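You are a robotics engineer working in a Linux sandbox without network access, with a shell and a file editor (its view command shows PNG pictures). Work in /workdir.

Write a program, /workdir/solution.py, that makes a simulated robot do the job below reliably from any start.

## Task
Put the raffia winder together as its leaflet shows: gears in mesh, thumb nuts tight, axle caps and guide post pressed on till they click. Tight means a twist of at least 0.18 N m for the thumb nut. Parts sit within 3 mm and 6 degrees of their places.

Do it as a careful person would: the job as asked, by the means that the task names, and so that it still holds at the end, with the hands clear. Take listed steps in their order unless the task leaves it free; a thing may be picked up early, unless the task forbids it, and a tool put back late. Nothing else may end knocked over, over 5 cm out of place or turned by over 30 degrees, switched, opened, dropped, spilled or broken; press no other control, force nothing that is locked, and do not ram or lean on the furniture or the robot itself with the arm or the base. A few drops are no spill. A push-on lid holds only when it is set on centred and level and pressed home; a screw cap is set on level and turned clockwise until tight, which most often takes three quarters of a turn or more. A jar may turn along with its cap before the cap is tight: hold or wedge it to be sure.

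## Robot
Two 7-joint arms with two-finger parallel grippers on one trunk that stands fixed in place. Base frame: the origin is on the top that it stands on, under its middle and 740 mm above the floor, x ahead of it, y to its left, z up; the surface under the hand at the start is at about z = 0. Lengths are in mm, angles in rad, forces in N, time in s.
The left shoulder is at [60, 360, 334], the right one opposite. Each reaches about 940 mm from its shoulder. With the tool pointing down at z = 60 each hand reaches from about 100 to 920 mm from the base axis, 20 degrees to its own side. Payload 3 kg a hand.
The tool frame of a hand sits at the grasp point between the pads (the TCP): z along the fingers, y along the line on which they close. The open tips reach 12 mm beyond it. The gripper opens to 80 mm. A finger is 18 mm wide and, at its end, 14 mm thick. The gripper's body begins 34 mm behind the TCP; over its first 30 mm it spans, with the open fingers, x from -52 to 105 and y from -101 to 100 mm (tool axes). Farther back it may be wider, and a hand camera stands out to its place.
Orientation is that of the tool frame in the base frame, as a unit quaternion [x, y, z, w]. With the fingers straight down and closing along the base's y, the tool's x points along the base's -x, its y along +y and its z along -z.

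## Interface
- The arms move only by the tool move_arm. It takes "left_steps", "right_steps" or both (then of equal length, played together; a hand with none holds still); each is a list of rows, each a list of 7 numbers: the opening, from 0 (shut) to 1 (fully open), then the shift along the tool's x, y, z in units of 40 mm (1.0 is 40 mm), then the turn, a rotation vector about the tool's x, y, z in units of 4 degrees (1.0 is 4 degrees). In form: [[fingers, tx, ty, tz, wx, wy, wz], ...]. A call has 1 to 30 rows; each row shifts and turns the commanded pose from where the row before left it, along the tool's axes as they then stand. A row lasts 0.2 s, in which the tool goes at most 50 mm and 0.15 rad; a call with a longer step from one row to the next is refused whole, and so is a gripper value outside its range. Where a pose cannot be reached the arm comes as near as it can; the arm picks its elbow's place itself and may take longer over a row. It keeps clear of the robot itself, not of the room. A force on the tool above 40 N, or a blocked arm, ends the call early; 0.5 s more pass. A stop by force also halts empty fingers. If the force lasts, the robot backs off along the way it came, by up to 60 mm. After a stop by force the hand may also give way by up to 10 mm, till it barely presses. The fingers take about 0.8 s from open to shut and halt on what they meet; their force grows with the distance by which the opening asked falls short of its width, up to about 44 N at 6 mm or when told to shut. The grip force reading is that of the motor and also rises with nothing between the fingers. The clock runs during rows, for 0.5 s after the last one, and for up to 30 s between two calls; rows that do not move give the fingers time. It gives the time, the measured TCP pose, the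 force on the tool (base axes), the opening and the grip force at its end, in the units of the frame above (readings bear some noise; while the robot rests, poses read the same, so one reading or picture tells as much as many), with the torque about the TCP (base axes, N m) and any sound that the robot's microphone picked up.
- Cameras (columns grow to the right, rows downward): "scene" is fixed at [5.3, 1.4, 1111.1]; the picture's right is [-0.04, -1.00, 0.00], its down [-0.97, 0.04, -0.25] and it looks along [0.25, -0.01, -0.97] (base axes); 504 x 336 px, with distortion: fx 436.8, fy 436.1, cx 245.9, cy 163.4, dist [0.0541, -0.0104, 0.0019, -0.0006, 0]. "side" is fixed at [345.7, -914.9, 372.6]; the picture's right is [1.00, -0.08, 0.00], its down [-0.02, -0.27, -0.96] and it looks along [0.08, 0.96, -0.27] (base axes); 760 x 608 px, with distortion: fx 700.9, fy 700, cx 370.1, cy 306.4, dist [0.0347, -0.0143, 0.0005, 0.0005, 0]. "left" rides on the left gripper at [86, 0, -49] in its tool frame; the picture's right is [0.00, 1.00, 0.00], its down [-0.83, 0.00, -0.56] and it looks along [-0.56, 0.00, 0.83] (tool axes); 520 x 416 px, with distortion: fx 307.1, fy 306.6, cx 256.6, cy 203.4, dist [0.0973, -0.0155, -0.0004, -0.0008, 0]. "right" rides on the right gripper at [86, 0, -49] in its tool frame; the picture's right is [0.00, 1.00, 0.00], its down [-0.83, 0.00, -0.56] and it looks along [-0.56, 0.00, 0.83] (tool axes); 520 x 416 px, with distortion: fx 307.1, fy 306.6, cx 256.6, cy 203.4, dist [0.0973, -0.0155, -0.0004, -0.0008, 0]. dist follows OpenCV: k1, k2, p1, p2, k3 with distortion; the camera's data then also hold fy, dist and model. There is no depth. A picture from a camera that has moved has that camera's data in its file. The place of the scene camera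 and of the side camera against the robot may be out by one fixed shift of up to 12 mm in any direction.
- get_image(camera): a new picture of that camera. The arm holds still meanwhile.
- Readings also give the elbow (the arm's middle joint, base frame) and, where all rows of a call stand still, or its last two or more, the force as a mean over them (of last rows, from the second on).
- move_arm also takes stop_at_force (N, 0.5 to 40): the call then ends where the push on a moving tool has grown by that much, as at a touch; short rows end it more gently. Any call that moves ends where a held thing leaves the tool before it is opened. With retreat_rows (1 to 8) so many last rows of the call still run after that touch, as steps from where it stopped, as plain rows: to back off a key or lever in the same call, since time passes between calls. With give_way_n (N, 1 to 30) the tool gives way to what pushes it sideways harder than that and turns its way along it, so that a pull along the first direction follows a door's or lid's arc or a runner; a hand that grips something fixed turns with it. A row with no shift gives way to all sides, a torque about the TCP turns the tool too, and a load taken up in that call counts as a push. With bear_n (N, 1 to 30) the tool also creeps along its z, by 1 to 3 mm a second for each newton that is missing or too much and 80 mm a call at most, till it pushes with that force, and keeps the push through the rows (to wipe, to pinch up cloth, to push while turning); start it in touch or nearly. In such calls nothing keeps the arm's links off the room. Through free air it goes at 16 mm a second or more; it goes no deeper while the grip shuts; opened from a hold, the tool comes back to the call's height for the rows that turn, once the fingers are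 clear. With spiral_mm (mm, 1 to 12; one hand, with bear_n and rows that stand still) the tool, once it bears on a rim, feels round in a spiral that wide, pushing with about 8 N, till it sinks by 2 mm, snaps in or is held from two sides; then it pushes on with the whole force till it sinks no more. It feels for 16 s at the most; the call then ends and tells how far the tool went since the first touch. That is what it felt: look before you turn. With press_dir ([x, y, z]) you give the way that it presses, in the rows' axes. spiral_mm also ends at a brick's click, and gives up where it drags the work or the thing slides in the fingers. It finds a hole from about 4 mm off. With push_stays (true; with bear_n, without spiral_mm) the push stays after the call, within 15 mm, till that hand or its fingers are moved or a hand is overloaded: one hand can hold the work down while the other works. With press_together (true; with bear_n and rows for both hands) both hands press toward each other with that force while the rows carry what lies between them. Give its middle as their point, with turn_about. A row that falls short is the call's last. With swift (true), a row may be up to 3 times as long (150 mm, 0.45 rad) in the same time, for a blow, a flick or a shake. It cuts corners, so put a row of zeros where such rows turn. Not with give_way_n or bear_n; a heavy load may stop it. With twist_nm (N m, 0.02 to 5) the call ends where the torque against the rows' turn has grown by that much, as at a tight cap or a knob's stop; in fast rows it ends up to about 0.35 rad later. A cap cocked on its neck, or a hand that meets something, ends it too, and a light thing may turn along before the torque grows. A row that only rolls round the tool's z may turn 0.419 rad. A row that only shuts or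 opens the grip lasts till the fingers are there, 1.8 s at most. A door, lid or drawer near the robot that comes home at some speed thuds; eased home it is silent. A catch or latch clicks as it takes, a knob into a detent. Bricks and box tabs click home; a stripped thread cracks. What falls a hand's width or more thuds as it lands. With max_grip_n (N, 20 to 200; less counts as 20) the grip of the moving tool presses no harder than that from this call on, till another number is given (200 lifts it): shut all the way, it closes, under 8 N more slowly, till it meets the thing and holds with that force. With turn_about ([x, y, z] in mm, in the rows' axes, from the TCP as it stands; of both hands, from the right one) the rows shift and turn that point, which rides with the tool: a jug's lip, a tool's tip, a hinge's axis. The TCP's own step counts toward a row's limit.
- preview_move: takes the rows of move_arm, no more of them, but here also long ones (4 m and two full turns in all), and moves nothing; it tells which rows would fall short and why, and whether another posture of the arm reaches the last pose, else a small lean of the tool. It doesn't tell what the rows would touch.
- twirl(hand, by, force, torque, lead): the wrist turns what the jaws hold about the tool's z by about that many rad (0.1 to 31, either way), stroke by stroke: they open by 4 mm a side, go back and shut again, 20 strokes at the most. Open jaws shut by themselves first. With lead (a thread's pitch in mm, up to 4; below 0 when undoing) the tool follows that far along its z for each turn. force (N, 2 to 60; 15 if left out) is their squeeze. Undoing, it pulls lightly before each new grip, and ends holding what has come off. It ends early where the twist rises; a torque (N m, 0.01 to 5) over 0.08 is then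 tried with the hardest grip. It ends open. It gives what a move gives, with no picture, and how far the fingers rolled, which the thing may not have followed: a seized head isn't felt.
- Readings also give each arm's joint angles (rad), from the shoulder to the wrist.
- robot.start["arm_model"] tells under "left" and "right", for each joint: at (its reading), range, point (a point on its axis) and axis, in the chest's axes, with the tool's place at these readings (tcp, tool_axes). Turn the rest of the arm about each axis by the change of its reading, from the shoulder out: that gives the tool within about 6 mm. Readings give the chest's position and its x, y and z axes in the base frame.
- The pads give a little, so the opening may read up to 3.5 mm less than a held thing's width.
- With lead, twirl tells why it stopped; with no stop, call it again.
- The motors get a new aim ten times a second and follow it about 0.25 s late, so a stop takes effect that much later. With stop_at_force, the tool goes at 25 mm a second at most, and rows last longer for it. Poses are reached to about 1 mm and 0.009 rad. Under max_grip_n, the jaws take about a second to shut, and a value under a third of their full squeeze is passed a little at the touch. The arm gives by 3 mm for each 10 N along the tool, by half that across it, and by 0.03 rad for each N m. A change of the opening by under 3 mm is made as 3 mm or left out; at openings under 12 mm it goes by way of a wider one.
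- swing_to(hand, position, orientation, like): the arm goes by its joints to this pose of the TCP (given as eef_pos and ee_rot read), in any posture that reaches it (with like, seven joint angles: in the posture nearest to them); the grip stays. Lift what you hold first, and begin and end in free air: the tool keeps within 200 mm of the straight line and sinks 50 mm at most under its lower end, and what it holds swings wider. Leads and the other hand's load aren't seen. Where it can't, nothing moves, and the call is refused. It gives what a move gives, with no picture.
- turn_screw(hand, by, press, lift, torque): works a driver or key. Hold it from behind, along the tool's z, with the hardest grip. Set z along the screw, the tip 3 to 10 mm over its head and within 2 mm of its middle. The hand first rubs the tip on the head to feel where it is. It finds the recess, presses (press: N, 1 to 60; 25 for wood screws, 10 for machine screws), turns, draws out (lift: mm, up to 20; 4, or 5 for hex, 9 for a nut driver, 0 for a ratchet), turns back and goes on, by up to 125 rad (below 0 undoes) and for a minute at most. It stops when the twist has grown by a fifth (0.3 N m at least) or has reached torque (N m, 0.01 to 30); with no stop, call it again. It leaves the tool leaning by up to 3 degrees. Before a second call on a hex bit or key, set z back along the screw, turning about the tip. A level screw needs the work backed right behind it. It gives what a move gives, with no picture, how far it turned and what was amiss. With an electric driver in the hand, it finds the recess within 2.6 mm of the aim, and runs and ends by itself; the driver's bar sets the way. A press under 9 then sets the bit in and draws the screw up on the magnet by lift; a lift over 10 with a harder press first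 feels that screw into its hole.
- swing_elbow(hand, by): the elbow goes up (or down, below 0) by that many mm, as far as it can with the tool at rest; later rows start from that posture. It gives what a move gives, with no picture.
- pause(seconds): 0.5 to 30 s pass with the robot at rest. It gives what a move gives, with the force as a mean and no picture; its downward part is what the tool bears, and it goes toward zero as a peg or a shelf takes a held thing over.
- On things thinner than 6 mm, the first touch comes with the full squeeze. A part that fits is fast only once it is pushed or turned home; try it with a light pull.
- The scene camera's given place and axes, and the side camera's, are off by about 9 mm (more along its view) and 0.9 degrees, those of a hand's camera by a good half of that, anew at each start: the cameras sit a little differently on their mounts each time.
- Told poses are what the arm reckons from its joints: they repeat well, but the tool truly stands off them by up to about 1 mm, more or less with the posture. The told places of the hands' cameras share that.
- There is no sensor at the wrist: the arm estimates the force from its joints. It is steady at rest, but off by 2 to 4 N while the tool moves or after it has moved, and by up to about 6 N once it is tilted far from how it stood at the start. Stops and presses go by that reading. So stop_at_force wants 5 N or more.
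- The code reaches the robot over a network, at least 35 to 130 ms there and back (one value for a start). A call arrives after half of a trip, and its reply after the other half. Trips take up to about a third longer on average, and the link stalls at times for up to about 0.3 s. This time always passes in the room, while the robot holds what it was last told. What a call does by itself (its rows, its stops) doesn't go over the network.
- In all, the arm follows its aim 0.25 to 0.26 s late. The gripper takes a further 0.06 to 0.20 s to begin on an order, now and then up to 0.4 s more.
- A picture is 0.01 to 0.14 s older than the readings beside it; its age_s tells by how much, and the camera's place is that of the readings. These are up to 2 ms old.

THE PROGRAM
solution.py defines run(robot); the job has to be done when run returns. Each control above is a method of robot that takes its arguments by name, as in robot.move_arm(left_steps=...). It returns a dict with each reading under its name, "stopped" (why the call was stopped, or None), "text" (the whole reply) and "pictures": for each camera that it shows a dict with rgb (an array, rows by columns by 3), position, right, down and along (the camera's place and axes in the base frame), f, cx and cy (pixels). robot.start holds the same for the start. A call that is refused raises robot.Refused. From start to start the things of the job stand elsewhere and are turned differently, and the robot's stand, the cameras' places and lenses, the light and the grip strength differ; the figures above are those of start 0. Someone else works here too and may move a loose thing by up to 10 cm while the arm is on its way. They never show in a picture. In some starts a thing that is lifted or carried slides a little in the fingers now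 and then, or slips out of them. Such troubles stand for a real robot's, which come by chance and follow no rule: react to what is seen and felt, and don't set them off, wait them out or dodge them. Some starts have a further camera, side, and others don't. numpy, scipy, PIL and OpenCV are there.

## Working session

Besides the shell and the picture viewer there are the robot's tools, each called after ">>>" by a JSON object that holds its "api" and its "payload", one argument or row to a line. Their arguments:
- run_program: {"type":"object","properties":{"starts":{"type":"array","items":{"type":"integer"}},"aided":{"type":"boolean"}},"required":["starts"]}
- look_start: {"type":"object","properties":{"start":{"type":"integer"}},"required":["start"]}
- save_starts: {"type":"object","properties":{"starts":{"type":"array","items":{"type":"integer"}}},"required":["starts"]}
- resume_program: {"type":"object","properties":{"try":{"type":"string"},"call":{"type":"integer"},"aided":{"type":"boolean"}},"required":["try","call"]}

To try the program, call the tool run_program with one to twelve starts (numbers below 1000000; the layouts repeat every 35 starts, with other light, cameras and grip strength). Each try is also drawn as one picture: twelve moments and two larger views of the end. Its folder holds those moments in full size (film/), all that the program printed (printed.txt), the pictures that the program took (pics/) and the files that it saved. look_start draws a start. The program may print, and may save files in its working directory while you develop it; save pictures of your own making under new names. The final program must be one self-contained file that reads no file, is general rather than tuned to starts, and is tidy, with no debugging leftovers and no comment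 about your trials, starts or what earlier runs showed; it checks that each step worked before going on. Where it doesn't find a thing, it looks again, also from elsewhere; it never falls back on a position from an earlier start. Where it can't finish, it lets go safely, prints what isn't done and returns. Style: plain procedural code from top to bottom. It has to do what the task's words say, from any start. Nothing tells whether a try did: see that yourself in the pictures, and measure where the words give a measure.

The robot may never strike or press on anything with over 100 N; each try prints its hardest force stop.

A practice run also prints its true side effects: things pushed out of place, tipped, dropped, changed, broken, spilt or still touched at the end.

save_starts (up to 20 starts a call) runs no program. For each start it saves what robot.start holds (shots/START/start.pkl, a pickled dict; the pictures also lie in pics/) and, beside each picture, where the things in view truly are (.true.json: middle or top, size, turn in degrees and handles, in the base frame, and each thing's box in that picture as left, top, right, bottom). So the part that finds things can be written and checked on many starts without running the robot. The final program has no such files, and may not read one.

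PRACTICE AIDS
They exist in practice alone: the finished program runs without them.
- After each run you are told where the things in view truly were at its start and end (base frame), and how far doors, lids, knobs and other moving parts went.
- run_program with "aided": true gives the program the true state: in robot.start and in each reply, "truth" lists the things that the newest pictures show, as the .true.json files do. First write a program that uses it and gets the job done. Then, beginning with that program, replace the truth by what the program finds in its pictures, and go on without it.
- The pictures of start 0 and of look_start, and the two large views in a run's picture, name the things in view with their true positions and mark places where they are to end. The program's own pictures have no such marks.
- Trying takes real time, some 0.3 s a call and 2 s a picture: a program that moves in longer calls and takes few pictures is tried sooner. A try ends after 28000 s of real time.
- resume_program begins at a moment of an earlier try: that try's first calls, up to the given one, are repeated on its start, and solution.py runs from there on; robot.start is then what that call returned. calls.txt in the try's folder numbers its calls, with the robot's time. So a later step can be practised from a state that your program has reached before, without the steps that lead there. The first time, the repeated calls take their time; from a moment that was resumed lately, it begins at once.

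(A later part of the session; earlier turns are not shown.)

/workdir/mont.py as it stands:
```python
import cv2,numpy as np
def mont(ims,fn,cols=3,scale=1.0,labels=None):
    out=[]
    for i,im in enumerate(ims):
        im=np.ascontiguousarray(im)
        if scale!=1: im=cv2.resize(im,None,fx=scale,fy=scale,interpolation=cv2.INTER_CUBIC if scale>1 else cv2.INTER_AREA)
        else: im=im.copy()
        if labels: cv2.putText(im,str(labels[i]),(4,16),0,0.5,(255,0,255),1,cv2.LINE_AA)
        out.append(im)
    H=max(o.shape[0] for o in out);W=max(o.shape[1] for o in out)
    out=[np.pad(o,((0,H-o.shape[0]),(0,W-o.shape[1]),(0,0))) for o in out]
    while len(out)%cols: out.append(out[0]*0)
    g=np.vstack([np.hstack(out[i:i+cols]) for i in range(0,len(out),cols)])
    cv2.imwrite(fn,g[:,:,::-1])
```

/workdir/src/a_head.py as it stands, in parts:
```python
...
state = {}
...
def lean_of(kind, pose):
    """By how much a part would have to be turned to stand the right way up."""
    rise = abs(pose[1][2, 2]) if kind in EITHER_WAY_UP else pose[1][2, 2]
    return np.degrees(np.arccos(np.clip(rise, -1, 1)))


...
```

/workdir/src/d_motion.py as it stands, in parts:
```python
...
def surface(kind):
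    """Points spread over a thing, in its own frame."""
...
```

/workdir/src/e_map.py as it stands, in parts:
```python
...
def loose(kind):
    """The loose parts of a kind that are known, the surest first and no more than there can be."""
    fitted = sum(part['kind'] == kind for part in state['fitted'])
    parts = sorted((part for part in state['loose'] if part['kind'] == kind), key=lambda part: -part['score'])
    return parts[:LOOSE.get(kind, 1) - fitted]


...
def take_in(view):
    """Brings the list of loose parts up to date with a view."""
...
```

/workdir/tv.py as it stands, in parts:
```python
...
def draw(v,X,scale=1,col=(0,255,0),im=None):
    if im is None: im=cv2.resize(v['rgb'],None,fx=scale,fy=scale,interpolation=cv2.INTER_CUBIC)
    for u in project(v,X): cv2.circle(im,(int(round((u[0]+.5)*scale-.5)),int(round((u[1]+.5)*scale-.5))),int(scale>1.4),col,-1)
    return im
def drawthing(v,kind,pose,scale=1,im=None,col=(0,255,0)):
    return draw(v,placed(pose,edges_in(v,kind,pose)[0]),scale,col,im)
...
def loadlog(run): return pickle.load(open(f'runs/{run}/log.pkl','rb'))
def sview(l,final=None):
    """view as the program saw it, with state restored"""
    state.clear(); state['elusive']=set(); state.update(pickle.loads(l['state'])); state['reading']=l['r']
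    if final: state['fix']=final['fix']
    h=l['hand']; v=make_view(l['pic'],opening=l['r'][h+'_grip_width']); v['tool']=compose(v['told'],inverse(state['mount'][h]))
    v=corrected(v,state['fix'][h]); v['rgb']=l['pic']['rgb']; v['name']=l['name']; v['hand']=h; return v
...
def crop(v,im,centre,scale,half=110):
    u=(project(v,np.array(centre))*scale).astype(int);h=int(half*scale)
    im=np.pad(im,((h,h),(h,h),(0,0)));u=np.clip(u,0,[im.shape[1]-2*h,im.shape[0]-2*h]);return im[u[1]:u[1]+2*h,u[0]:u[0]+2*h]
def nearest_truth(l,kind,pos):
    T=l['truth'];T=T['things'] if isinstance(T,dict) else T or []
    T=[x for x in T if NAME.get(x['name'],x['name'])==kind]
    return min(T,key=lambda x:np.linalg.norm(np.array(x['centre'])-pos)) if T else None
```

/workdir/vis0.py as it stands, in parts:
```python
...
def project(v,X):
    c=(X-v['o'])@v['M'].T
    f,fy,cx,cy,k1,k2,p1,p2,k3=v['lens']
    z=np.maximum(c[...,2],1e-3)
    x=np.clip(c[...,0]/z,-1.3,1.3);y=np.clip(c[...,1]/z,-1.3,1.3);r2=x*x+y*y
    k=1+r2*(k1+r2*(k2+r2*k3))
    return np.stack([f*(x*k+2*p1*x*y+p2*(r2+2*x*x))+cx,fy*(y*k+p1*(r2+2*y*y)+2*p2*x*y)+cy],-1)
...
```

```bash
cd /workdir; for r in 031_start30 031_start33 031_start56 036_start47 037_start60 045_start143 045_start158 047_start175 047_start182; do echo "== $r"; sed -n '/===== 8 guard/,/===== 11/p' runs/$r/dev.txt | grep -E "lowered|on pin|confirm|Mz" | sed 's/row [0-9]* ([a-z]* hand): the //g' | cut -c1-130 | grep -v "match 0.[012]"; done 2>&1 | head -150
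```

```text
== 031_start30
[219] lowered True 48.3 off [0.1 0.7]
[222] on pin [ 0.4 -0.   3.6] yaw -0.3 match 0.86 err [ 0.3 -1.2  0.2] tilt 2 yawerr -0.3
[222] on pin [ 0.5 -0.2  5.3] yaw -0.3 match 0.89 err [ 0.4 -1.4  1.9] tilt 2 yawerr -0.3
[222] confirm True seat yaw 0.1
[234]   move_ r [382.8   5.1  76.6] F [-3.   0.3  2.1] Mz 0.03 w 24.8 | force on the tool changed by as much as was asked; the com
[235]   move_ r [384.3   5.9  72.4] F [-2.7 -1.4  2.7] Mz 0.14 w 24.8 | row 2 (right hand): it sank and bears again, or is held fr
[235] lowered True 57.7 off [0.7 0.3]
[251]   move_ r [384.9   6.7  68.8] F [-1.3 -0.7  1.5] Mz -0.09 w 24.8 | torque grew by the amount asked; the commanded pose is no
[256]   move_ r [384.6   6.7  68.3] F [-1.7  0.2  2. ] Mz -0.16 w 24.8 | torque grew by the amount asked; the commanded pose is no
[260]   move_ r [384.5   6.5  69.1] F [-1.7 -0.6  3. ] Mz -0.02 w 24.8 | torque grew by the amount asked; the commanded pose is no
[264] on pin [ 0.2 -0.   0.3] yaw -30.1 match 0.54 err [-0.5 -0.3  0.6] tilt 0
[264] confirm True seat yaw -30.1
[274]   move_ r [ 322.8 -158.8   16.7] F [-2.7 -0.9  5.3] Mz 0.14 w 24.8 | force on the tool changed by as much as was asked; the 
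[288] lowered True 57.9 off [-0.2  0.4]
[300]   move_ r [384.9 217.7  68.4] F [-2.5 -0.8  2. ] Mz -0.14 w 24.8 | torque grew by the amount asked; the commanded pose is no
[304]   move_ r [384.9 217.3  68.2] F [-2.9 -1.   2.6] Mz -0.22 w 24.8 | torque grew by the amount asked; the commanded pose is no
[308] on pin [-0.1 -0.3 -0.7] yaw 15.0 match 0.52 err [ 0.1 -0.1 -0.8] tilt 0
[308] confirm True seat yaw 15.0
== 031_start33
[234]   move_ r [384.5 -29.2  58.5] F [-0.6 -1.5  0.6] Mz 0.2 w 43.4 | force on the tool changed by as much as was asked; the comm
[234] lowered True 48.7 off [-0.4  0.7]
[237] on pin [-0.3  0.4  3.7] yaw 0.1 match 0.9 err [ 0.5 -0.5  0.2] tilt 1 yawerr 0.1
[237] on pin [-0.3  0.3  5. ] yaw 0.1 match 0.91 err [ 0.4 -0.6  1.5] tilt 1 yawerr 0.1
[237] confirm True seat yaw 0.3
[249]   move_ r [384.9 -93.1  72.2] F [ 0.1 -1.3  2.4] Mz 0.21 w 25.0 | force on the tool changed by as much as was asked; the com
[249] lowered True 57.8 off [0.9 0.6]
[261]   move_ r [384.3 -93.9  69.2] F [-0.1 -1.5 -0.2] Mz 0.01 w 25.0 | torque grew by the amount asked; the commanded pose is now
[265]   move_ r [384.8 -92.9  68.8] F [-0.4 -3.1  0.7] Mz -0.1 w 24.7 | torque grew by the amount asked; the commanded pose is now
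[269] on pin [ 0.1 -0.1 -0.3] yaw 0.3 match 0.54 err [-0.5 -0.1  0.1] tilt 0
[269] confirm True seat yaw 0.3
[279]   move_ r [ 323.1 -238.3   17.6] F [-0.8 -1.8  0.9] Mz 0.08 w 25.0 | force on the tool changed by as much as was asked; the 
[291]   move_ r [ 380.8 -220.    15.6] F [-0.6 -1.4  1.8] Mz -0.05 w 25.0 | force on the tool changed by as much as was asked; the
[305] lowered True 57.6 off [0.4 0.3]
[317]   move_ r [384.5 116.1  68. ] F [-0.2 -1.   0.9] Mz -0.36 w 24.4 | torque grew by the amount asked; the commanded pose is no
[321]   move_ r [384.9 117.   67.8] F [ 0.2 -3.2  1.7] Mz -0.15 w 24.7 | torque grew by the amount asked; the commanded pose is no
[325] on pin [-0.3 -0.   0.2] yaw 89.9 match 0.58 err [-0.5 -0.2  0. ] tilt 0
[325] confirm True seat yaw 89.9
== 031_start56
[246]   move_ r [ 334.1 -180.1   59.2] F [-1.9 -0.4  0.1] Mz -0.09 w 43.7 | force on the tool changed by as much as was asked; the
[246] lowered True 48.9 off [-0.7  0.3]
[249] on pin [-0.7 -0.2  4.4] yaw -0.0 match 0.9 err [ 0.  -1.3  0.9] tilt 2 yawerr -0.0
[249] on pin [-0.8 -0.5  6.2] yaw 0.1 match 0.93 err [-0.  -1.6  2.7] tilt 2 yawerr 0.1
[249] confirm True seat yaw 0.2
[255]   swing l [ 291.7 -304.5   73. ] F [-0.4 -0.5  1.1] Mz -0.17 w 37.1 |  | left hand out of reach, approached as far as the ar
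[262]   swing l [ 334.8 -244.5   92.1] F [ 0.6 -0.9  1.2] Mz -0.03 w 25.0 |  | left hand out of reach, approached as far as the ar
[266] lowered True 57.8 off [0.5 0.6]
[278]   move_ l [ 334.9 -244.2   68.5] F [ 1.2 -0.5  1. ] Mz -0.12 w 24.6 | torque grew by the amount asked; the commanded pose is
[282]   move_ l [ 334.9 -244.4   69.3] F [ 1.5 -1.3  0.6] Mz -0.16 w 24.6 | torque grew by the amount asked; the commanded pose is
[286] on pin [-0.7 -0.3  0.3] yaw -0.0 match 0.54 err [-0.6 -1.7  0.4] tilt 0
[286] confirm True seat yaw -0.0
[299]   move_ r [ 362.9 -421.    17. ] F [-3.1  0.9  0.7] Mz -0.08 w 24.6 | force on the tool changed by as much as was asked; the
[313]   move_ r [334.1 -30.   72.5] F [-0.4 -0.4 -0.3] Mz 0.0 w 24.6 | force on the tool changed by as much as was asked; the comm
[313] lowered True 58.2 off [ 0.3 -0.2]
[325]   move_ r [334.9 -33.3  69.2] F [-1.2  0.  -0.7] Mz -0.17 w 24.6 | torque grew by the amount asked; the commanded pose is no
[329]   move_ r [335.1 -32.4  67.8] F [-3.3  0.   0.7] Mz -0.16 w 25.0 | torque grew by the amount asked; the commanded pose is no
[333] on pin [-0.1 -0.3 -0. ] yaw 120.0 match 0.52 err [-0.4 -0.2 -0.2] tilt 0
[333] confirm True seat yaw 120.0
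== 036_start47
[231]   swing l [289.5 686.7 329.9] F [0.9 0.8 0. ] Mz 0.16 w 26.5 |  | left hand out of reach, approached as far as the arm can: 
[244] lowered True 49.0 off [0.7 0.1]
[247] on pin [ 0.6 -0.7  0.8] yaw -0.2 match 0.92 err [ 0.4 -0.5  0.5] tilt 0 yawerr -0.2
[247] on pin [ 0.3 -0.7  3.9] yaw -0.2 match 0.8 err [ 0.1 -0.5  3.6] tilt 0 yawerr -0.2
[247] confirm True seat yaw -0.2
[262] lowered True 57.2 off [-0.1  0.1]
[274]   move_ l [ 385.3 -143.6   67.7] F [-1.2  1.  -0.9] Mz -0.09 w 24.8 | torque grew by the amount asked; the commanded pose is
[278]   move_ l [ 385.4 -142.8   67.9] F [0.  0.4 0.3] Mz -0.1 w 24.8 | torque grew by the amount asked; the commanded pose is now
[282] on pin [-0.3 -0.2  0.1] yaw 14.7 match 0.58 err [ 0.6 -0.2 -0.3] tilt 0
[282] confirm True seat yaw 14.7
[295]   move_ r [ 400.7 -379.7   16.3] F [0.6 0.9 0. ] Mz 0.03 w 25.2 | force on the tool changed by as much as was asked; the com
[309] lowered True 58.6 off [-0.3  0.5]
[334]   move_ r [385.7  67.3  68.8] F [-1.9  1.1 -0.1] Mz 0.15 w 24.8 | torque grew by the amount asked; the commanded pose is now
[339]   move_ r [385.6  67.4  68.5] F [-0.9  0.5  0.2] Mz -0.16 w 24.8 | torque grew by the amount asked; the commanded pose is no
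[343]   move_ r [385.3  66.8  68.2] F [-0.6 -0.1 -1. ] Mz -0.25 w 24.8 | torque grew by the amount asked; the commanded pose is no
[347] on pin [-0.  -0.2 -0.3] yaw 119.8 match 0.57 err [ 0.8  0.2 -0.3] tilt 0
[347] confirm True seat yaw 119.8
== 037_start60
[226]   move_ r [ 384.9 -230.2   58.7] F [-0.2  0.2 -1.8] Mz 0.07 w 43.5 | force on the tool changed by as much as was asked; the 
[226] lowered True 48.7 off [ 0.  -0.2]
[229] on pin [0.1 0.2 1.8] yaw -0.3 match 0.92 err [ 0.2 -0.4  1.3] tilt 0 yawerr -0.3
[229] on pin [0.1 0.6 3.6] yaw -0.3 match 0.82 err [ 0.2 -0.   3.1] tilt 0 yawerr -0.3
[229] confirm True seat yaw -0.2
[241]   move_ r [ 386.  -292.5   72.3] F [-0.3 -0.5 -0.4] Mz 0.2 w 24.5 | force on the tool changed by as much as was asked; the c
[241] lowered True 58.0 off [-0.3 -0.1]
[253]   move_ r [ 385.1 -292.8   68.6] F [-0.6  0.3  0.5] Mz -0.12 w 24.4 | torque grew by the amount asked; the commanded pose is
[257]   move_ r [ 385.1 -292.8   68.5] F [ 1.1  0.1 -2.1] Mz -0.19 w 24.4 | torque grew by the amount asked; the commanded pose is
[261] on pin [ 0.1  0.  -0.9] yaw 60.3 match 0.49 err [ 0.5  0.3 -0.7] tilt 0
[261] confirm True seat yaw 60.3
[271]   move_ r [222.2 -18.6  17.3] F [-1.3 -0.6  1.1] Mz 0.17 w 24.9 | force on the tool changed by as much as was asked; the com
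[286]   move_ r [386.4 -77.8  72.8] F [-1.3 -1.8 -1.4] Mz 0.24 w 25.0 | force on the tool changed by as much as was asked; the com
[286] lowered True 57.9 off [ 0.1 -0. ]
[298]   move_ r [385.5 -82.2  67.6] F [-0.1 -0.2  0.4] Mz -0.05 w 24.4 | torque grew by the amount asked; the commanded pose is no
[302]   move_ r [385.5 -82.3  68.1] F [ 0.9 -1.1  0.2] Mz -0.06 w 24.4 | torque grew by the amount asked; the commanded pose is no
[306] on pin [ 0.1 -0.3 -0.1] yaw -15.2 match 0.48 err [ 0.2  0.4 -0.2] tilt 0
[306] confirm True seat yaw -15.2
== 045_start143
[260] lowered True 47.7 off [ 0.5 -0.7]
[263] on pin [ 0.4 -0.1  1.3] yaw -0.0 match 0.9 err [ 0.9 -0.3  0.9] tilt 0 yawerr -0.0
[263] on pin [ 0.3 -0.1  3.6] yaw -0.1 match 0.81 err [ 0.8 -0.3  3.2] tilt 0 yawerr -0.1
[263] confirm True seat yaw 0.0
[275] lowered True 58.0 off [ 0.8 -0.2]
[287]   move_ r [ 385.9 -393.5   68.8] F [-1.3  0.4 -1.4] Mz -0.22 w 24.5 | torque grew by the amount asked; the commanded pose is
[291]   move_ r [ 386.4 -393.5   68.8] F [-0.4  0.5  0.1] Mz -0.24 w 24.5 | torque grew by the amount asked; the commanded pose is
[295] on pin [0.  0.6 0. ] yaw 30.0 match 0.64 err [0.9 0.1 0.1] tilt 0
[295] confirm True seat yaw 30.0
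[305]   move_ r [ 402.  -501.3   16.8] F [-0.6 -2.   1.8] Mz -0.06 w 24.5 | force on the tool changed by as much as was asked; the
[319]   move_ r [ 387.  -179.4   73.2] F [-1.2 -0.6  0.3] Mz -0.08 w 25.0 | force on the tool changed by as much as was asked; the
[319] lowered True 58.1 off [0.3 0.7]
[331]   move_ r [ 386.1 -183.2   69. ] F [-0.1  0.5 -0.7] Mz -0.22 w 24.5 | torque grew by the amount asked; the commanded pose is
[335]   move_ r [ 385.9 -183.2   68.6] F [-1.8 -0.7 -1. ] Mz -0.41 w 24.5 | torque grew by the amount asked; the commanded pose is
[339] on pin [-0.2  0.2 -0. ] yaw 89.9 match 0.48 err [0.6 0.1 0.2] tilt 0
[339] confirm True seat yaw 89.9
== 045_start158
[214]   move_ r [ 384.  -130.9   60. ] F [ 0.8  0.2 -0.2] Mz 0.07 w 43.4 | force on the tool changed by as much as was asked; the 
[214] lowered True 48.5 off [-0.1  0.3]
[217] on pin [ 0.2 -0.5  1.3] yaw -0.1 match 0.93 err [ 0.3 -0.4  0.8] tilt 0 yawerr -0.1
[217] on pin [0.2 0.3 3.1] yaw -0.1 match 0.82 err [0.3 0.4 2.6] tilt 0 yawerr -0.1
[217] confirm True seat yaw -0.0
[223]   swing l [ 298.3 -207.    73.9] F [ 0.   0.2 -0.7] Mz 0.23 w 37.8 |  | left hand out of reach, approached as far as the arm
[233] lowered True 57.3 off [0.1 0.1]
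[245]   move_ l [ 385.2 -194.1   68.2] F [-0.6  0.4 -0.5] Mz 0.01 w 24.9 | torque grew by the amount asked; the commanded pose is 
[249]   move_ l [ 385.2 -193.8   68.6] F [ 0.7  0.3 -1.7] Mz 0.15 w 24.6 | torque grew by the amount asked; the commanded pose is 
[253] on pin [-0.2 -0.4 -0.4] yaw -75.2 match 0.61 err [ 0.2 -1.1 -0.5] tilt 0
[253] confirm True seat yaw -75.2
[265]   swing r [220.6 -58.5  47.6] F [ 1.2 -1.4 -0.9] Mz -0.12 w 24.4 |  | right hand out of reach, approached as far as the arm 
[267]   move_ r [220.5 -57.8  17.1] F [ 0.5 -0.5  2.4] Mz 0.0 w 24.4 | force on the tool changed by as much as was asked; the comm
[282]   move_ r [386.   20.8  72.8] F [0.9 0.1 2. ] Mz -0.05 w 24.4 | force on the tool changed by as much as was asked; the comma
[282] lowered True 57.7 off [0.1 0.6]
[294]   move_ r [384.8  16.5  68. ] F [0.  0.1 0.6] Mz -0.22 w 24.4 | torque grew by the amount asked; the commanded pose is now t
[298]   move_ r [385.1  17.2  68.3] F [ 3.1 -0.6 -0.3] Mz -0.26 w 24.4 | torque grew by the amount asked; the commanded pose is no
[302] on pin [-0.4  0.   0.3] yaw 90.2 match 0.58 err [-0.1  0.  -0. ] tilt 0
[302] confirm True seat yaw 90.2
== 047_start175
[309]   move_ r [385.3 -30.4  58. ] F [ 0.3  0.4 -1.1] Mz 0.11 w 43.7 | force on the tool changed by as much as was asked; the com
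[309] lowered True 48.4 off [-0.2 -0.3]
[312] on pin [ 0.7 -0.4  1.5] yaw 0.1 match 0.94 err [ 0.1 -0.3  1. ] tilt 0 yawerr 0.1
[312] on pin [ 0.7 -0.5  4.3] yaw 0.1 match 0.84 err [ 0.1 -0.4  3.9] tilt 0 yawerr 0.1
[312] confirm True seat yaw -0.1
[324]   move_ r [384.8 -92.5  71.3] F [-0.7  1.2  1.9] Mz 0.0 w 24.7 | force on the tool changed by as much as was asked; the comm
[324] lowered True 57.0 off [-0.2  1. ]
[336]   move_ r [385.5 -92.4  69.4] F [-0.4  1.7 -0.6] Mz -0.04 w 24.7 | torque grew by the amount asked; the commanded pose is no
[340]   move_ r [384.9 -92.4  68.3] F [-1.2  0.3 -1.5] Mz -0.03 w 24.7 | torque grew by the amount asked; the commanded pose is no
[344] on pin [-0.   0.1 -1. ] yaw 30.1 match 0.44 err [ 0.4 -0.  -1. ] tilt 0
[344] confirm True seat yaw 30.1
[353]   swing r [382.9 122.4  91. ] F [-1.  -1.5 -1.9] Mz 0.0 w 24.7 |  | right hand out of reach, approached as far as the arm ca
[359]   move_ r [385.  120.4  76.7] F [ 0.3 -0.1 -0.9] Mz 0.04 w 24.7 | force on the tool changed by as much as was asked; the com
[360]   move_ r [383.3 122.1  72.6] F [ 0.9 -0.3 -2. ] Mz 0.07 w 24.7 | row 2 (right hand): it sank and bears again, or is held fr
[360] lowered True 57.7 off [-1.   1.9]
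[372]   move_ r [384.6 116.2  68.1] F [-0.3 -1.   1.4] Mz -0.03 w 24.7 | torque grew by the amount asked; the commanded pose is no
[376]   move_ r [384.9 116.8  68.3] F [-1.5  0.4 -0.8] Mz -0.1 w 24.7 | torque grew by the amount asked; the commanded pose is now
```

```bash
cd /workdir; export OMP_NUM_THREADS=1 OPENBLAS_NUM_THREADS=1 PYTHONPATH=.:$PYTHONPATH; cat > /tmp/a.py <<'E'
from tv import *
L=loadlog('047_start184')
ims=[]
for i,l in enumerate(L):
    n=int(l['name'].split()[0])
    if n>414 and i+1<len(L):
        v=sview(l)
        S=pickle.loads(L[i+1]['state'])
        P=[p for p in S['loose'] if p['kind']=='nut']
        print(i,l['name'],l['hand'],[(p['pose'][0].round(),round(lean_of('nut',p['pose'])),round(float(p['score']),2)) for p in P], project(v,np.array([237,-219,12.])))
        im=v['rgb'].copy()
        for p in P: im=drawthing(v,'nut',p['pose'],1,im)
        ims.append(im)
while len(ims)%4: ims.append(ims[0]*0)
W=np.vstack([np.hstack(ims[i:i+4]) for i in range(0,len(ims),4)])
cv2.imwrite('v/a.png',W[...,::-1])
E
python /tmp/a.py
```

```text
69 420 nut left [] [-69.46 345.55]
70 423 nut left [] [353.   628.63]
71 427 nut left [] [ 82.28 -58.16]
72 441 nut left [] [-193.85   89.33]
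73 444 nut left [] [ 65.99 654.37]
74 448 nut left [(array([508.,  27.,  13.]), 90, 0.48)] [ 286.18 -243.78]
75 451 nut left [(array([508.,  27.,  13.]), 90, 0.48)] [-194.53   69.93]
76 454 nut left [] [ 312.36 -244.07]
77 461 nut right [(array([ 482., -103.,   13.]), 90, 0.48)] [215.53 -55.45]
```

View /workdir/v/a.png

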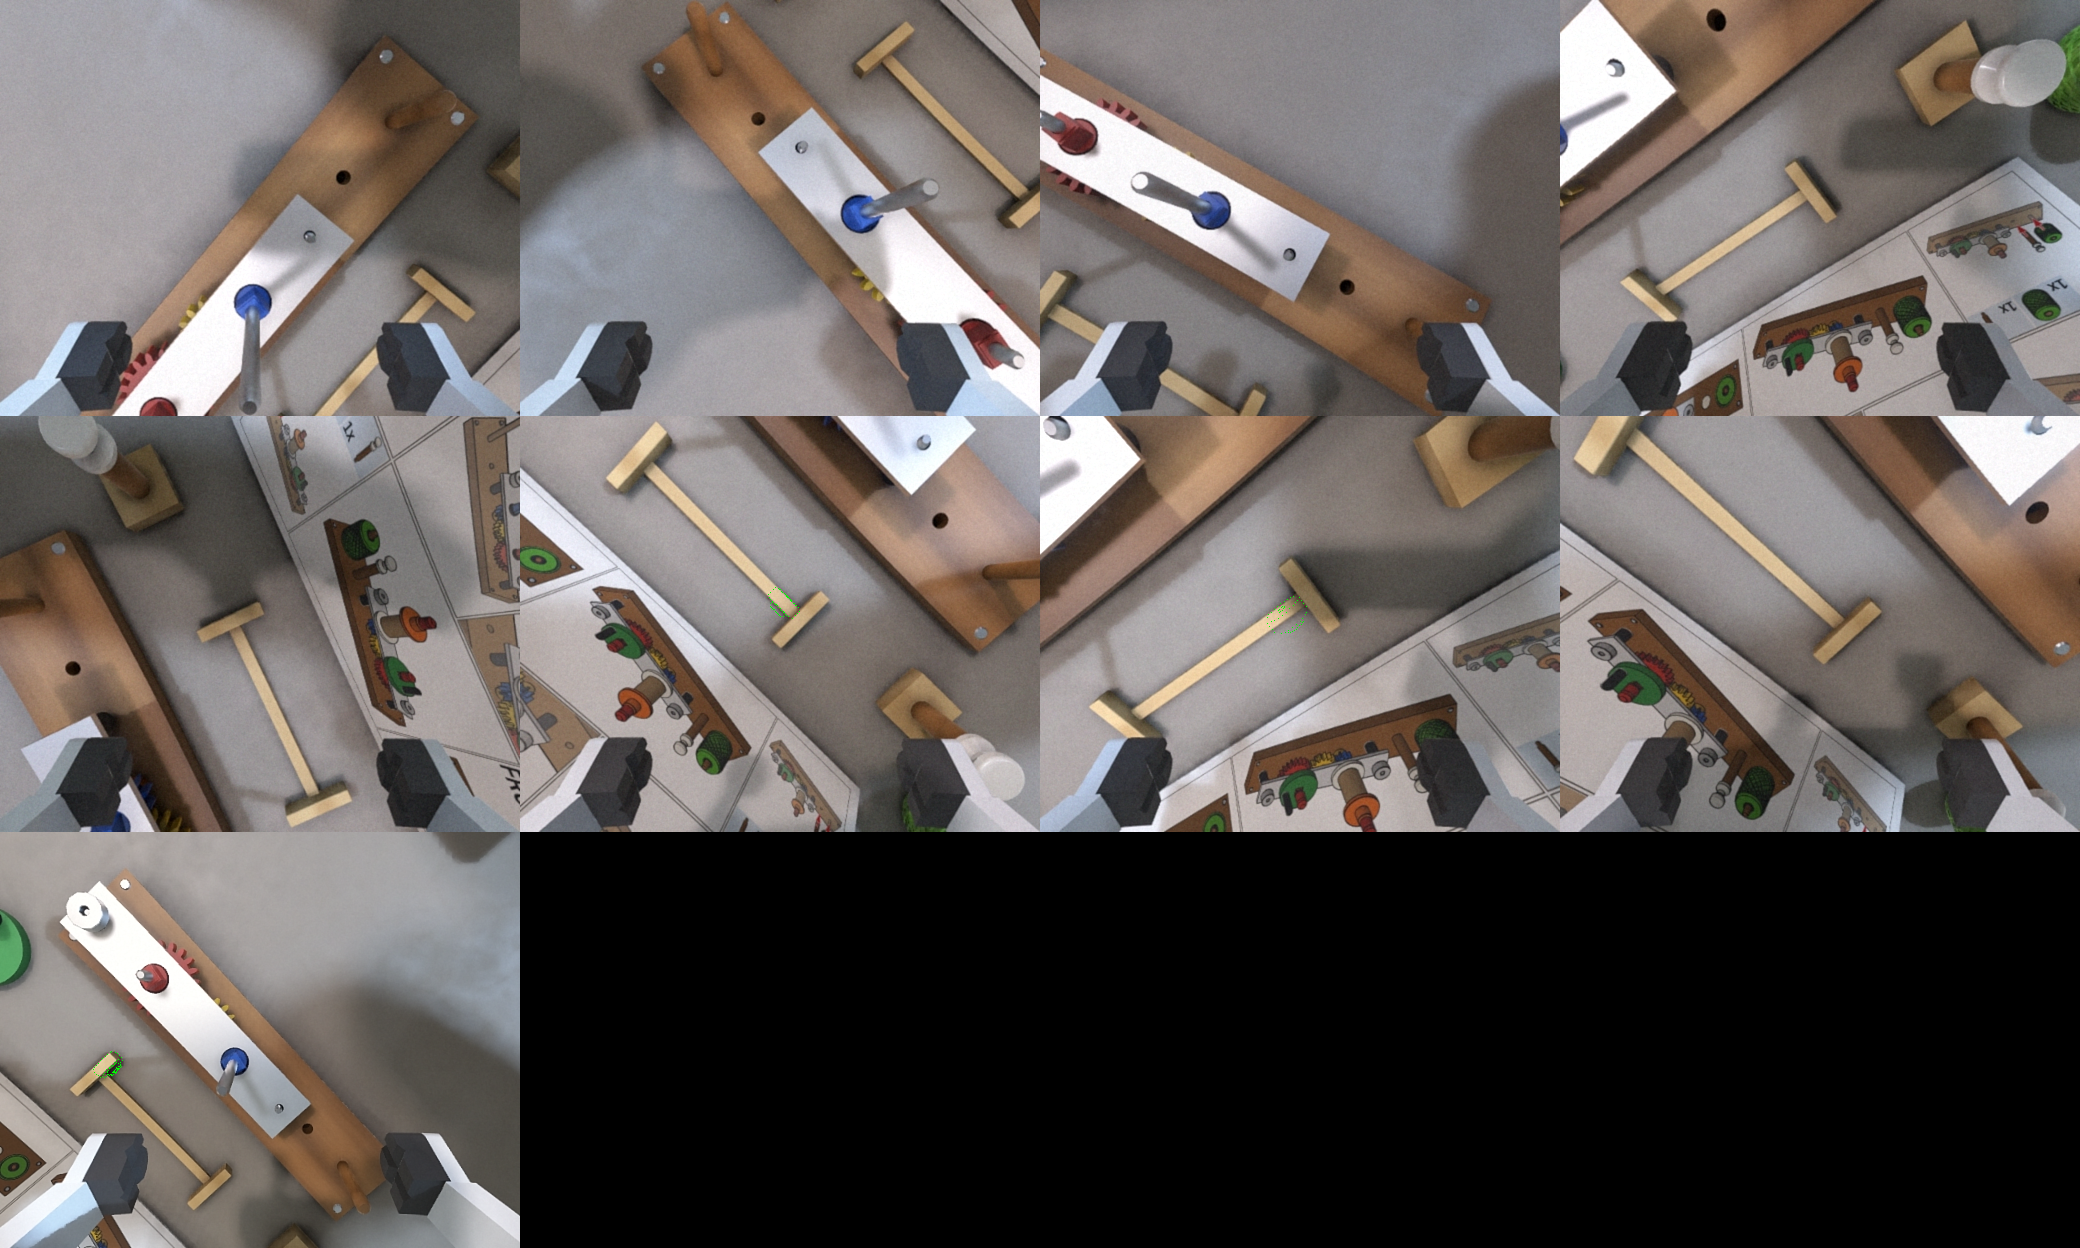

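```bash
cd /workdir; export OMP_NUM_THREADS=1 OPENBLAS_NUM_THREADS=1 PYTHONPATH=.:$PYTHONPATH; cat > /tmp/a.py <<'E'
from tv import *
L=loadlog('047_start185')
ims=[]
for i,l in enumerate(L):
    n=int(l['name'].split()[0])
    if 143<n<160:
        v=sview(l)
        x=nearest_truth(l,'middle gear',np.zeros(3)); w=nearest_truth(l,'wheel',np.zeros(3))
        print(i,l['name'],x and (x['centre'],x['tilt'],x['foot_top_z']),w and (w['centre'],w['tilt'],w['yaw']),[(p['kind'],p['pose'][0].round(),round(float(p['score']),2)) for p in state['loose'] if p['kind'] in('wheel','middle gear')])
        take_in(v)
        print('   ',[(p['kind'],p['pose'][0].round(),round(float(p['score']),2)) for p in state['loose'] if p['kind'] in('wheel','middle gear')])
        im=cv2.resize(v['rgb'],None,fx=2,fy=2)
        for p in loose('wheel'): im=drawthing(v,'wheel',p['pose'],2,im)
        ims.append(crop(v,im,[430,-327,15],2,100))
while len(ims)%4: ims.append(ims[0]*0)
W=np.vstack([np.hstack(ims[i:i+4]) for i in range(0,len(ims),4)])
cv2.imwrite('v/a.png',W[...,::-1])
E
python /tmp/a.py
```

```text
31 147 middle gear ([430.0, -327.0, 19.0], 180, [10.0, 28.0]) ([432.0, -311.0, 20.0], 0, 100.0) [('wheel', array([ 432., -311.,   -0.]), 0.78)]
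    [('wheel', array([ 432., -312.,   -0.]), 0.78)]
32 150 middle gear ([430.0, -327.0, 19.0], 180, [10.0, 28.0]) ([432.0, -311.0, 20.0], 0, 100.0) [('wheel', array([ 432., -312.,   -0.]), 0.78)]
    [('wheel', array([ 432., -312.,   -0.]), 0.78)]
33 153 middle gear ([430.0, -327.0, 19.0], 180, [10.0, 28.0]) ([432.0, -311.0, 20.0], 0, 100.0) [('wheel', array([ 432., -312.,   -0.]), 0.78)]
    [('wheel', array([ 432., -312.,   -0.]), 0.78)]
34 156 middle gear ([430.0, -327.0, 19.0], 180, [10.0, 28.0]) ([432.0, -311.0, 20.0], 0, 100.0) [('wheel', array([ 432., -312.,   -0.]), 0.78)]
    [('wheel', array([ 432., -312.,   -0.]), 0.78)]
35 159 middle gear ([430.0, -327.0, 19.0], 180, [10.0, 28.0]) ([432.0, -311.0, 20.0], 0, 100.0) [('wheel', array([ 432., -312.,   -0.]), 0.78)]
    [('wheel', array([ 432., -312.,   -0.]), 0.78)]
```

View /workdir/v/a.png

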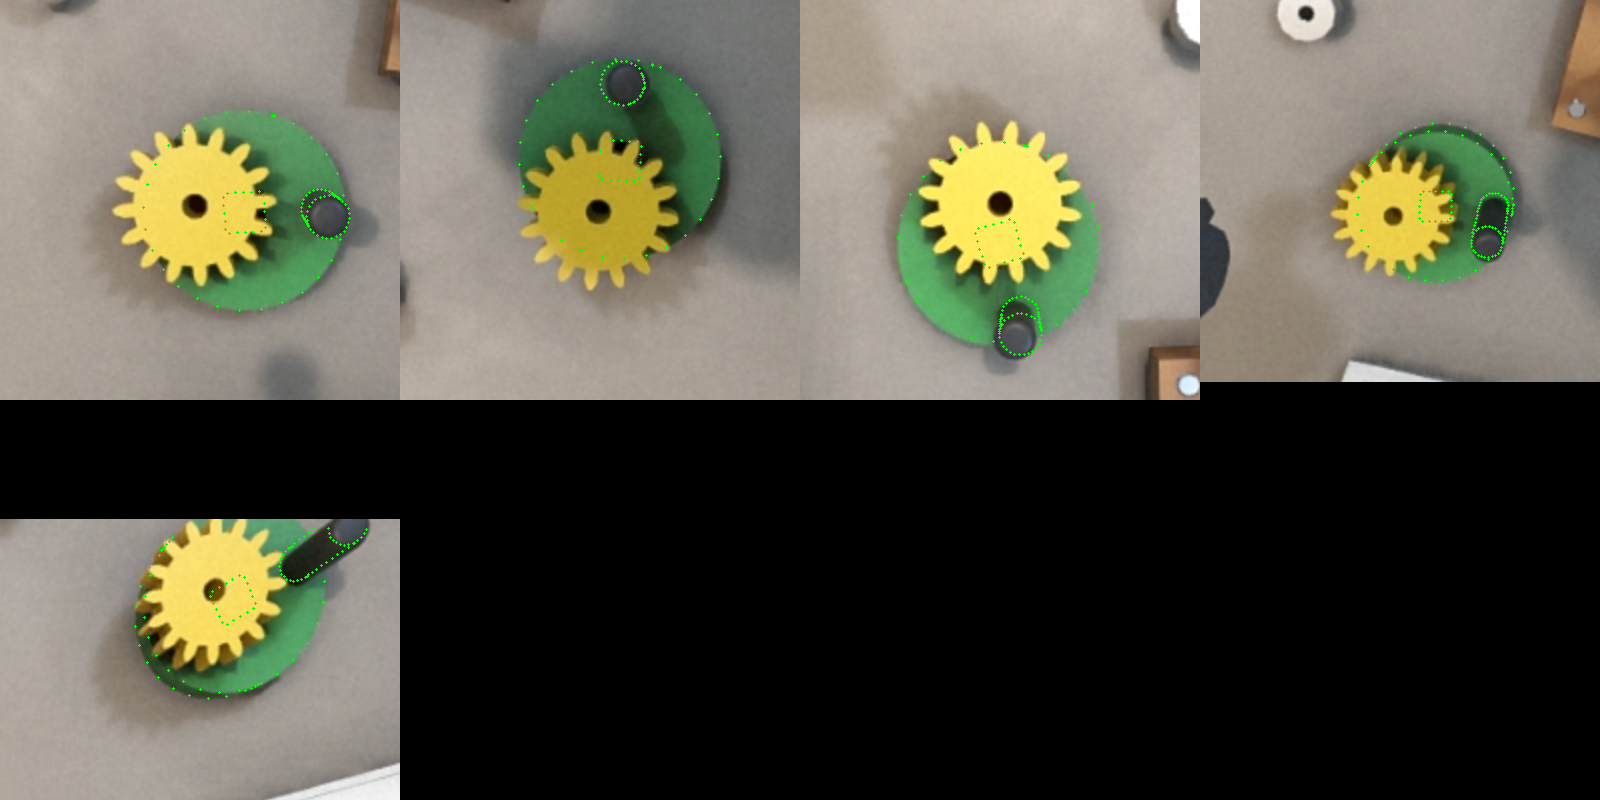

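```bash
cd /workdir; for r in 177 181; do echo == $r; tail -32 runs/047_start$r/dev.txt | grep -v "swing\|ELBOW" | cut -c1-200; done; export OMP_NUM_THREADS=1 OPENBLAS_NUM_THREADS=1 PYTHONPATH=.:$PYTHONPATH; cat > /tmp/a.py <<'E'
from tv import *
ims=[]
for r,k in (('177','core'),('181','small gear')):
    L=loadlog('047_start'+r)
    for l in L[-3:]:
        v=sview(l)
        im=v['rgb'].copy()
        im=draw(v,surface('mast'),1,(255,0,0),im)
        ims.append(im)
W=np.vstack([np.hstack(ims[i:i+3]) for i in range(0,len(ims),3)])
cv2.imwrite('v/a.png',W[...,::-1])
E
python /tmp/a.py
```

```text
== 177
[419] pick reel [389.  496.6   0.5] l357 y-8 t12 ro0 score 0.7 True w 26.6 err [ 0.  -0.4 -0.3] tilt 0
[422] grip 0.59 moved [ 0.4 -0.  -0.2] [-0.   0.1  0. ] err [0.3 1.1 0.3] tilt 0
[422] over l513 y6 t12 ro0 seat [385.4 -36.3  53.6] shift [0.8 0.3 0.1]
[425]   move_ l [386.5 -38.3 126.6] F [ 0.5 -0.2  1.3] Mz 0.02 w 26.6 | row 24 (left hand): the force on the tool changed by as much as was asked; the comma | 
[427]   move_ l [386.8 -37.4 126.7] F [ 0.6 -1.9  0.3] Mz 0.15 w 26.6 | row 4 (left hand): the force on the tool changed by as much as was asked; the comman | 
[429]   move_ l [386.9 -37.3 126.5] F [ 1.1 -1.1  0.1] Mz -0.07 w 26.6 | row 4 (left hand): the force on the tool changed by as much as was asked; the comman | 
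[431]   move_ l [386.7 -37.1 126.4] F [-1.5 -2.5  0.5] Mz 0.13 w 26.6 | row 4 (left hand): the force on the tool changed by as much as was asked; the comman | 
[433] lowered True 54.4 off [-0.2 -0.1]
[436] on pin [-0.6 -0.2  1.4] yaw -11.9 match 0.68 err [-0.3  0.5  0.2] tilt 0
[436] on pin [-1.  -0.2  3.9] yaw -11.9 match 0.62 err [-0.6  0.5  2.8] tilt 0
[436] confirm True seat yaw -11.9
[436] ===== 13 core t 1020.3
[442] pick core [ 96.7 -25.7   0. ] l389 y39 t25 ro0 score 0.82 True w 34.1 err [-0.3  0.3 -0.2] tilt 0
[444] DROP core [106.7 -35.3 209.7] kit [-278.4   -0.5  209.7] 25
[445]   move_ l [106.7 -35.3 209.6] F [ 1.2 -1.1 -2.2] Mz 0.03 w 50.2 |  | heard: thud
[446] caught False
[446] search ['core'] []
[451] found [([84.0, -58.0, 18.0], 90, 0.69, 'err [0.1 0.  0.8] tilt 90')]
[458]   move_ l [ 70.5 -48.6  32.4] F [ 1.  -0.1 -2. ] Mz 0.21 w 0.0 | row 4 (left hand): the force on the tool changed by as much as was asked; the comman | 
[459] shove True core
[459] search ['core'] []
[465] found [([93.0, -66.0, 18.0], 90, 0.68, 'err [ 0.1  0.2 -0.1] tilt 90')]
[473] shove True core
[473] search ['core'] []
[479] found [([70.0, -44.0, 18.0], 90, 0.57, 'err [-0.   0.9  0.7] tilt 90')]
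[487] shove True core
[487] search ['core'] []
[503] found [([57.0, -35.0, 18.0], 90, 0.65, 'err [-0.4  0.5  0.8] tilt 90')]
[503] shove False core
[505] end t 1228.3 cpu 255
== 181
[68] lowered True 95.7 off [-0.2 -0.5]
[71] on pin [-0.  -0.2 -0.2] yaw -104.8 match 0.71 err [ 0.7  0.  -0.6] tilt 0
[71] on pin [ 0.7 -0.7  6.5] yaw -104.8 match 0.51 err [ 1.4 -0.5  6.2] tilt 0
[71] confirm True seat yaw -104.8
[71] ===== 1 bush t 128.6
[81] pick bush [322.8 106.5  -0.1] r535 y119 t12 ro0 score 0.87 True w 16.8 err [ 0.8  0.5 -0.4] tilt 0
[84] grip 0.64 moved [0.4 0.  0. ] [-0. -0.  0.] err [-0.5  0.3 -0.8] tilt 0
[84] over r503 y191 t12 ro-0 seat [385.   24.5  17.8] shift [ 0.   0.4 -0.2]
[87] lowered True 18.1 off [-0.2 -0.2]
[90] on pin [-0.2  0.4 -0.1] yaw 60.3 match 0.76 err [-0.2  0.8 -0.7] tilt 0
[90] on pin [-0.6 -0.   8. ] yaw 60.3 match 0.46 err [-0.5  0.5  7.4] tilt 0
[90] confirm True seat yaw 60.3
[90] ===== 2 bush t 167.2
[97] pick bush [460.7  18.9  -0. ] r552 y-43 t12 ro0 score 0.82 True w 17.9 err [-0.3 -0.1 -0.4] tilt 0
[100] grip 0.53 moved [ 0.1 -0.  -0.1] [ 0.  -0.1 -0. ] err [ 0.4 -0.  -0.8] tilt 0
[100] over r465 y-1 t12 ro0 seat [385.3 -30.2  17.7] shift [ 0.3 -0.3 -0.3]
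[103] lowered True 40.0 off [-0.3 -0.2]
[106] on pin [-0.1  0.1  0.9] yaw 44.8 match 0.76 err [ 0.2 -0.1  0.3] tilt 0
[106] on pin [-1.  -0.6  4.9] yaw 44.8 match 0.68 err [-0.6 -0.9  4.3] tilt 0
[106] confirm True seat yaw 44.8
[106] ===== 3 small gear t 196.6
[115] pick small gear [137.7 152.5  -0.1] l223 y10 t25 ro0 score 0.78 True w 19.9 err [ 0.7 -0.5 -0.2] tilt 0 yawerr 0.4
[117] DROP small gear [144.6 140.4 210.1] kit [-240.6   75.5  210.1] 25
[118]   move_ l [144.6 140.4 210. ] F [ 2.4 -0.9  0.4] Mz 0.09 w 35.0 |  | heard: thud
[119] caught False
[119] search ['small gear'] []
[123] found [([14.0, 112.0, 20.0], 109, 0.77, 'err [ 2.1 -0.4  0.5] tilt 110 yawerr 17.6')]
[123] shove False small gear
[125] end t 244.7 cpu 66
```

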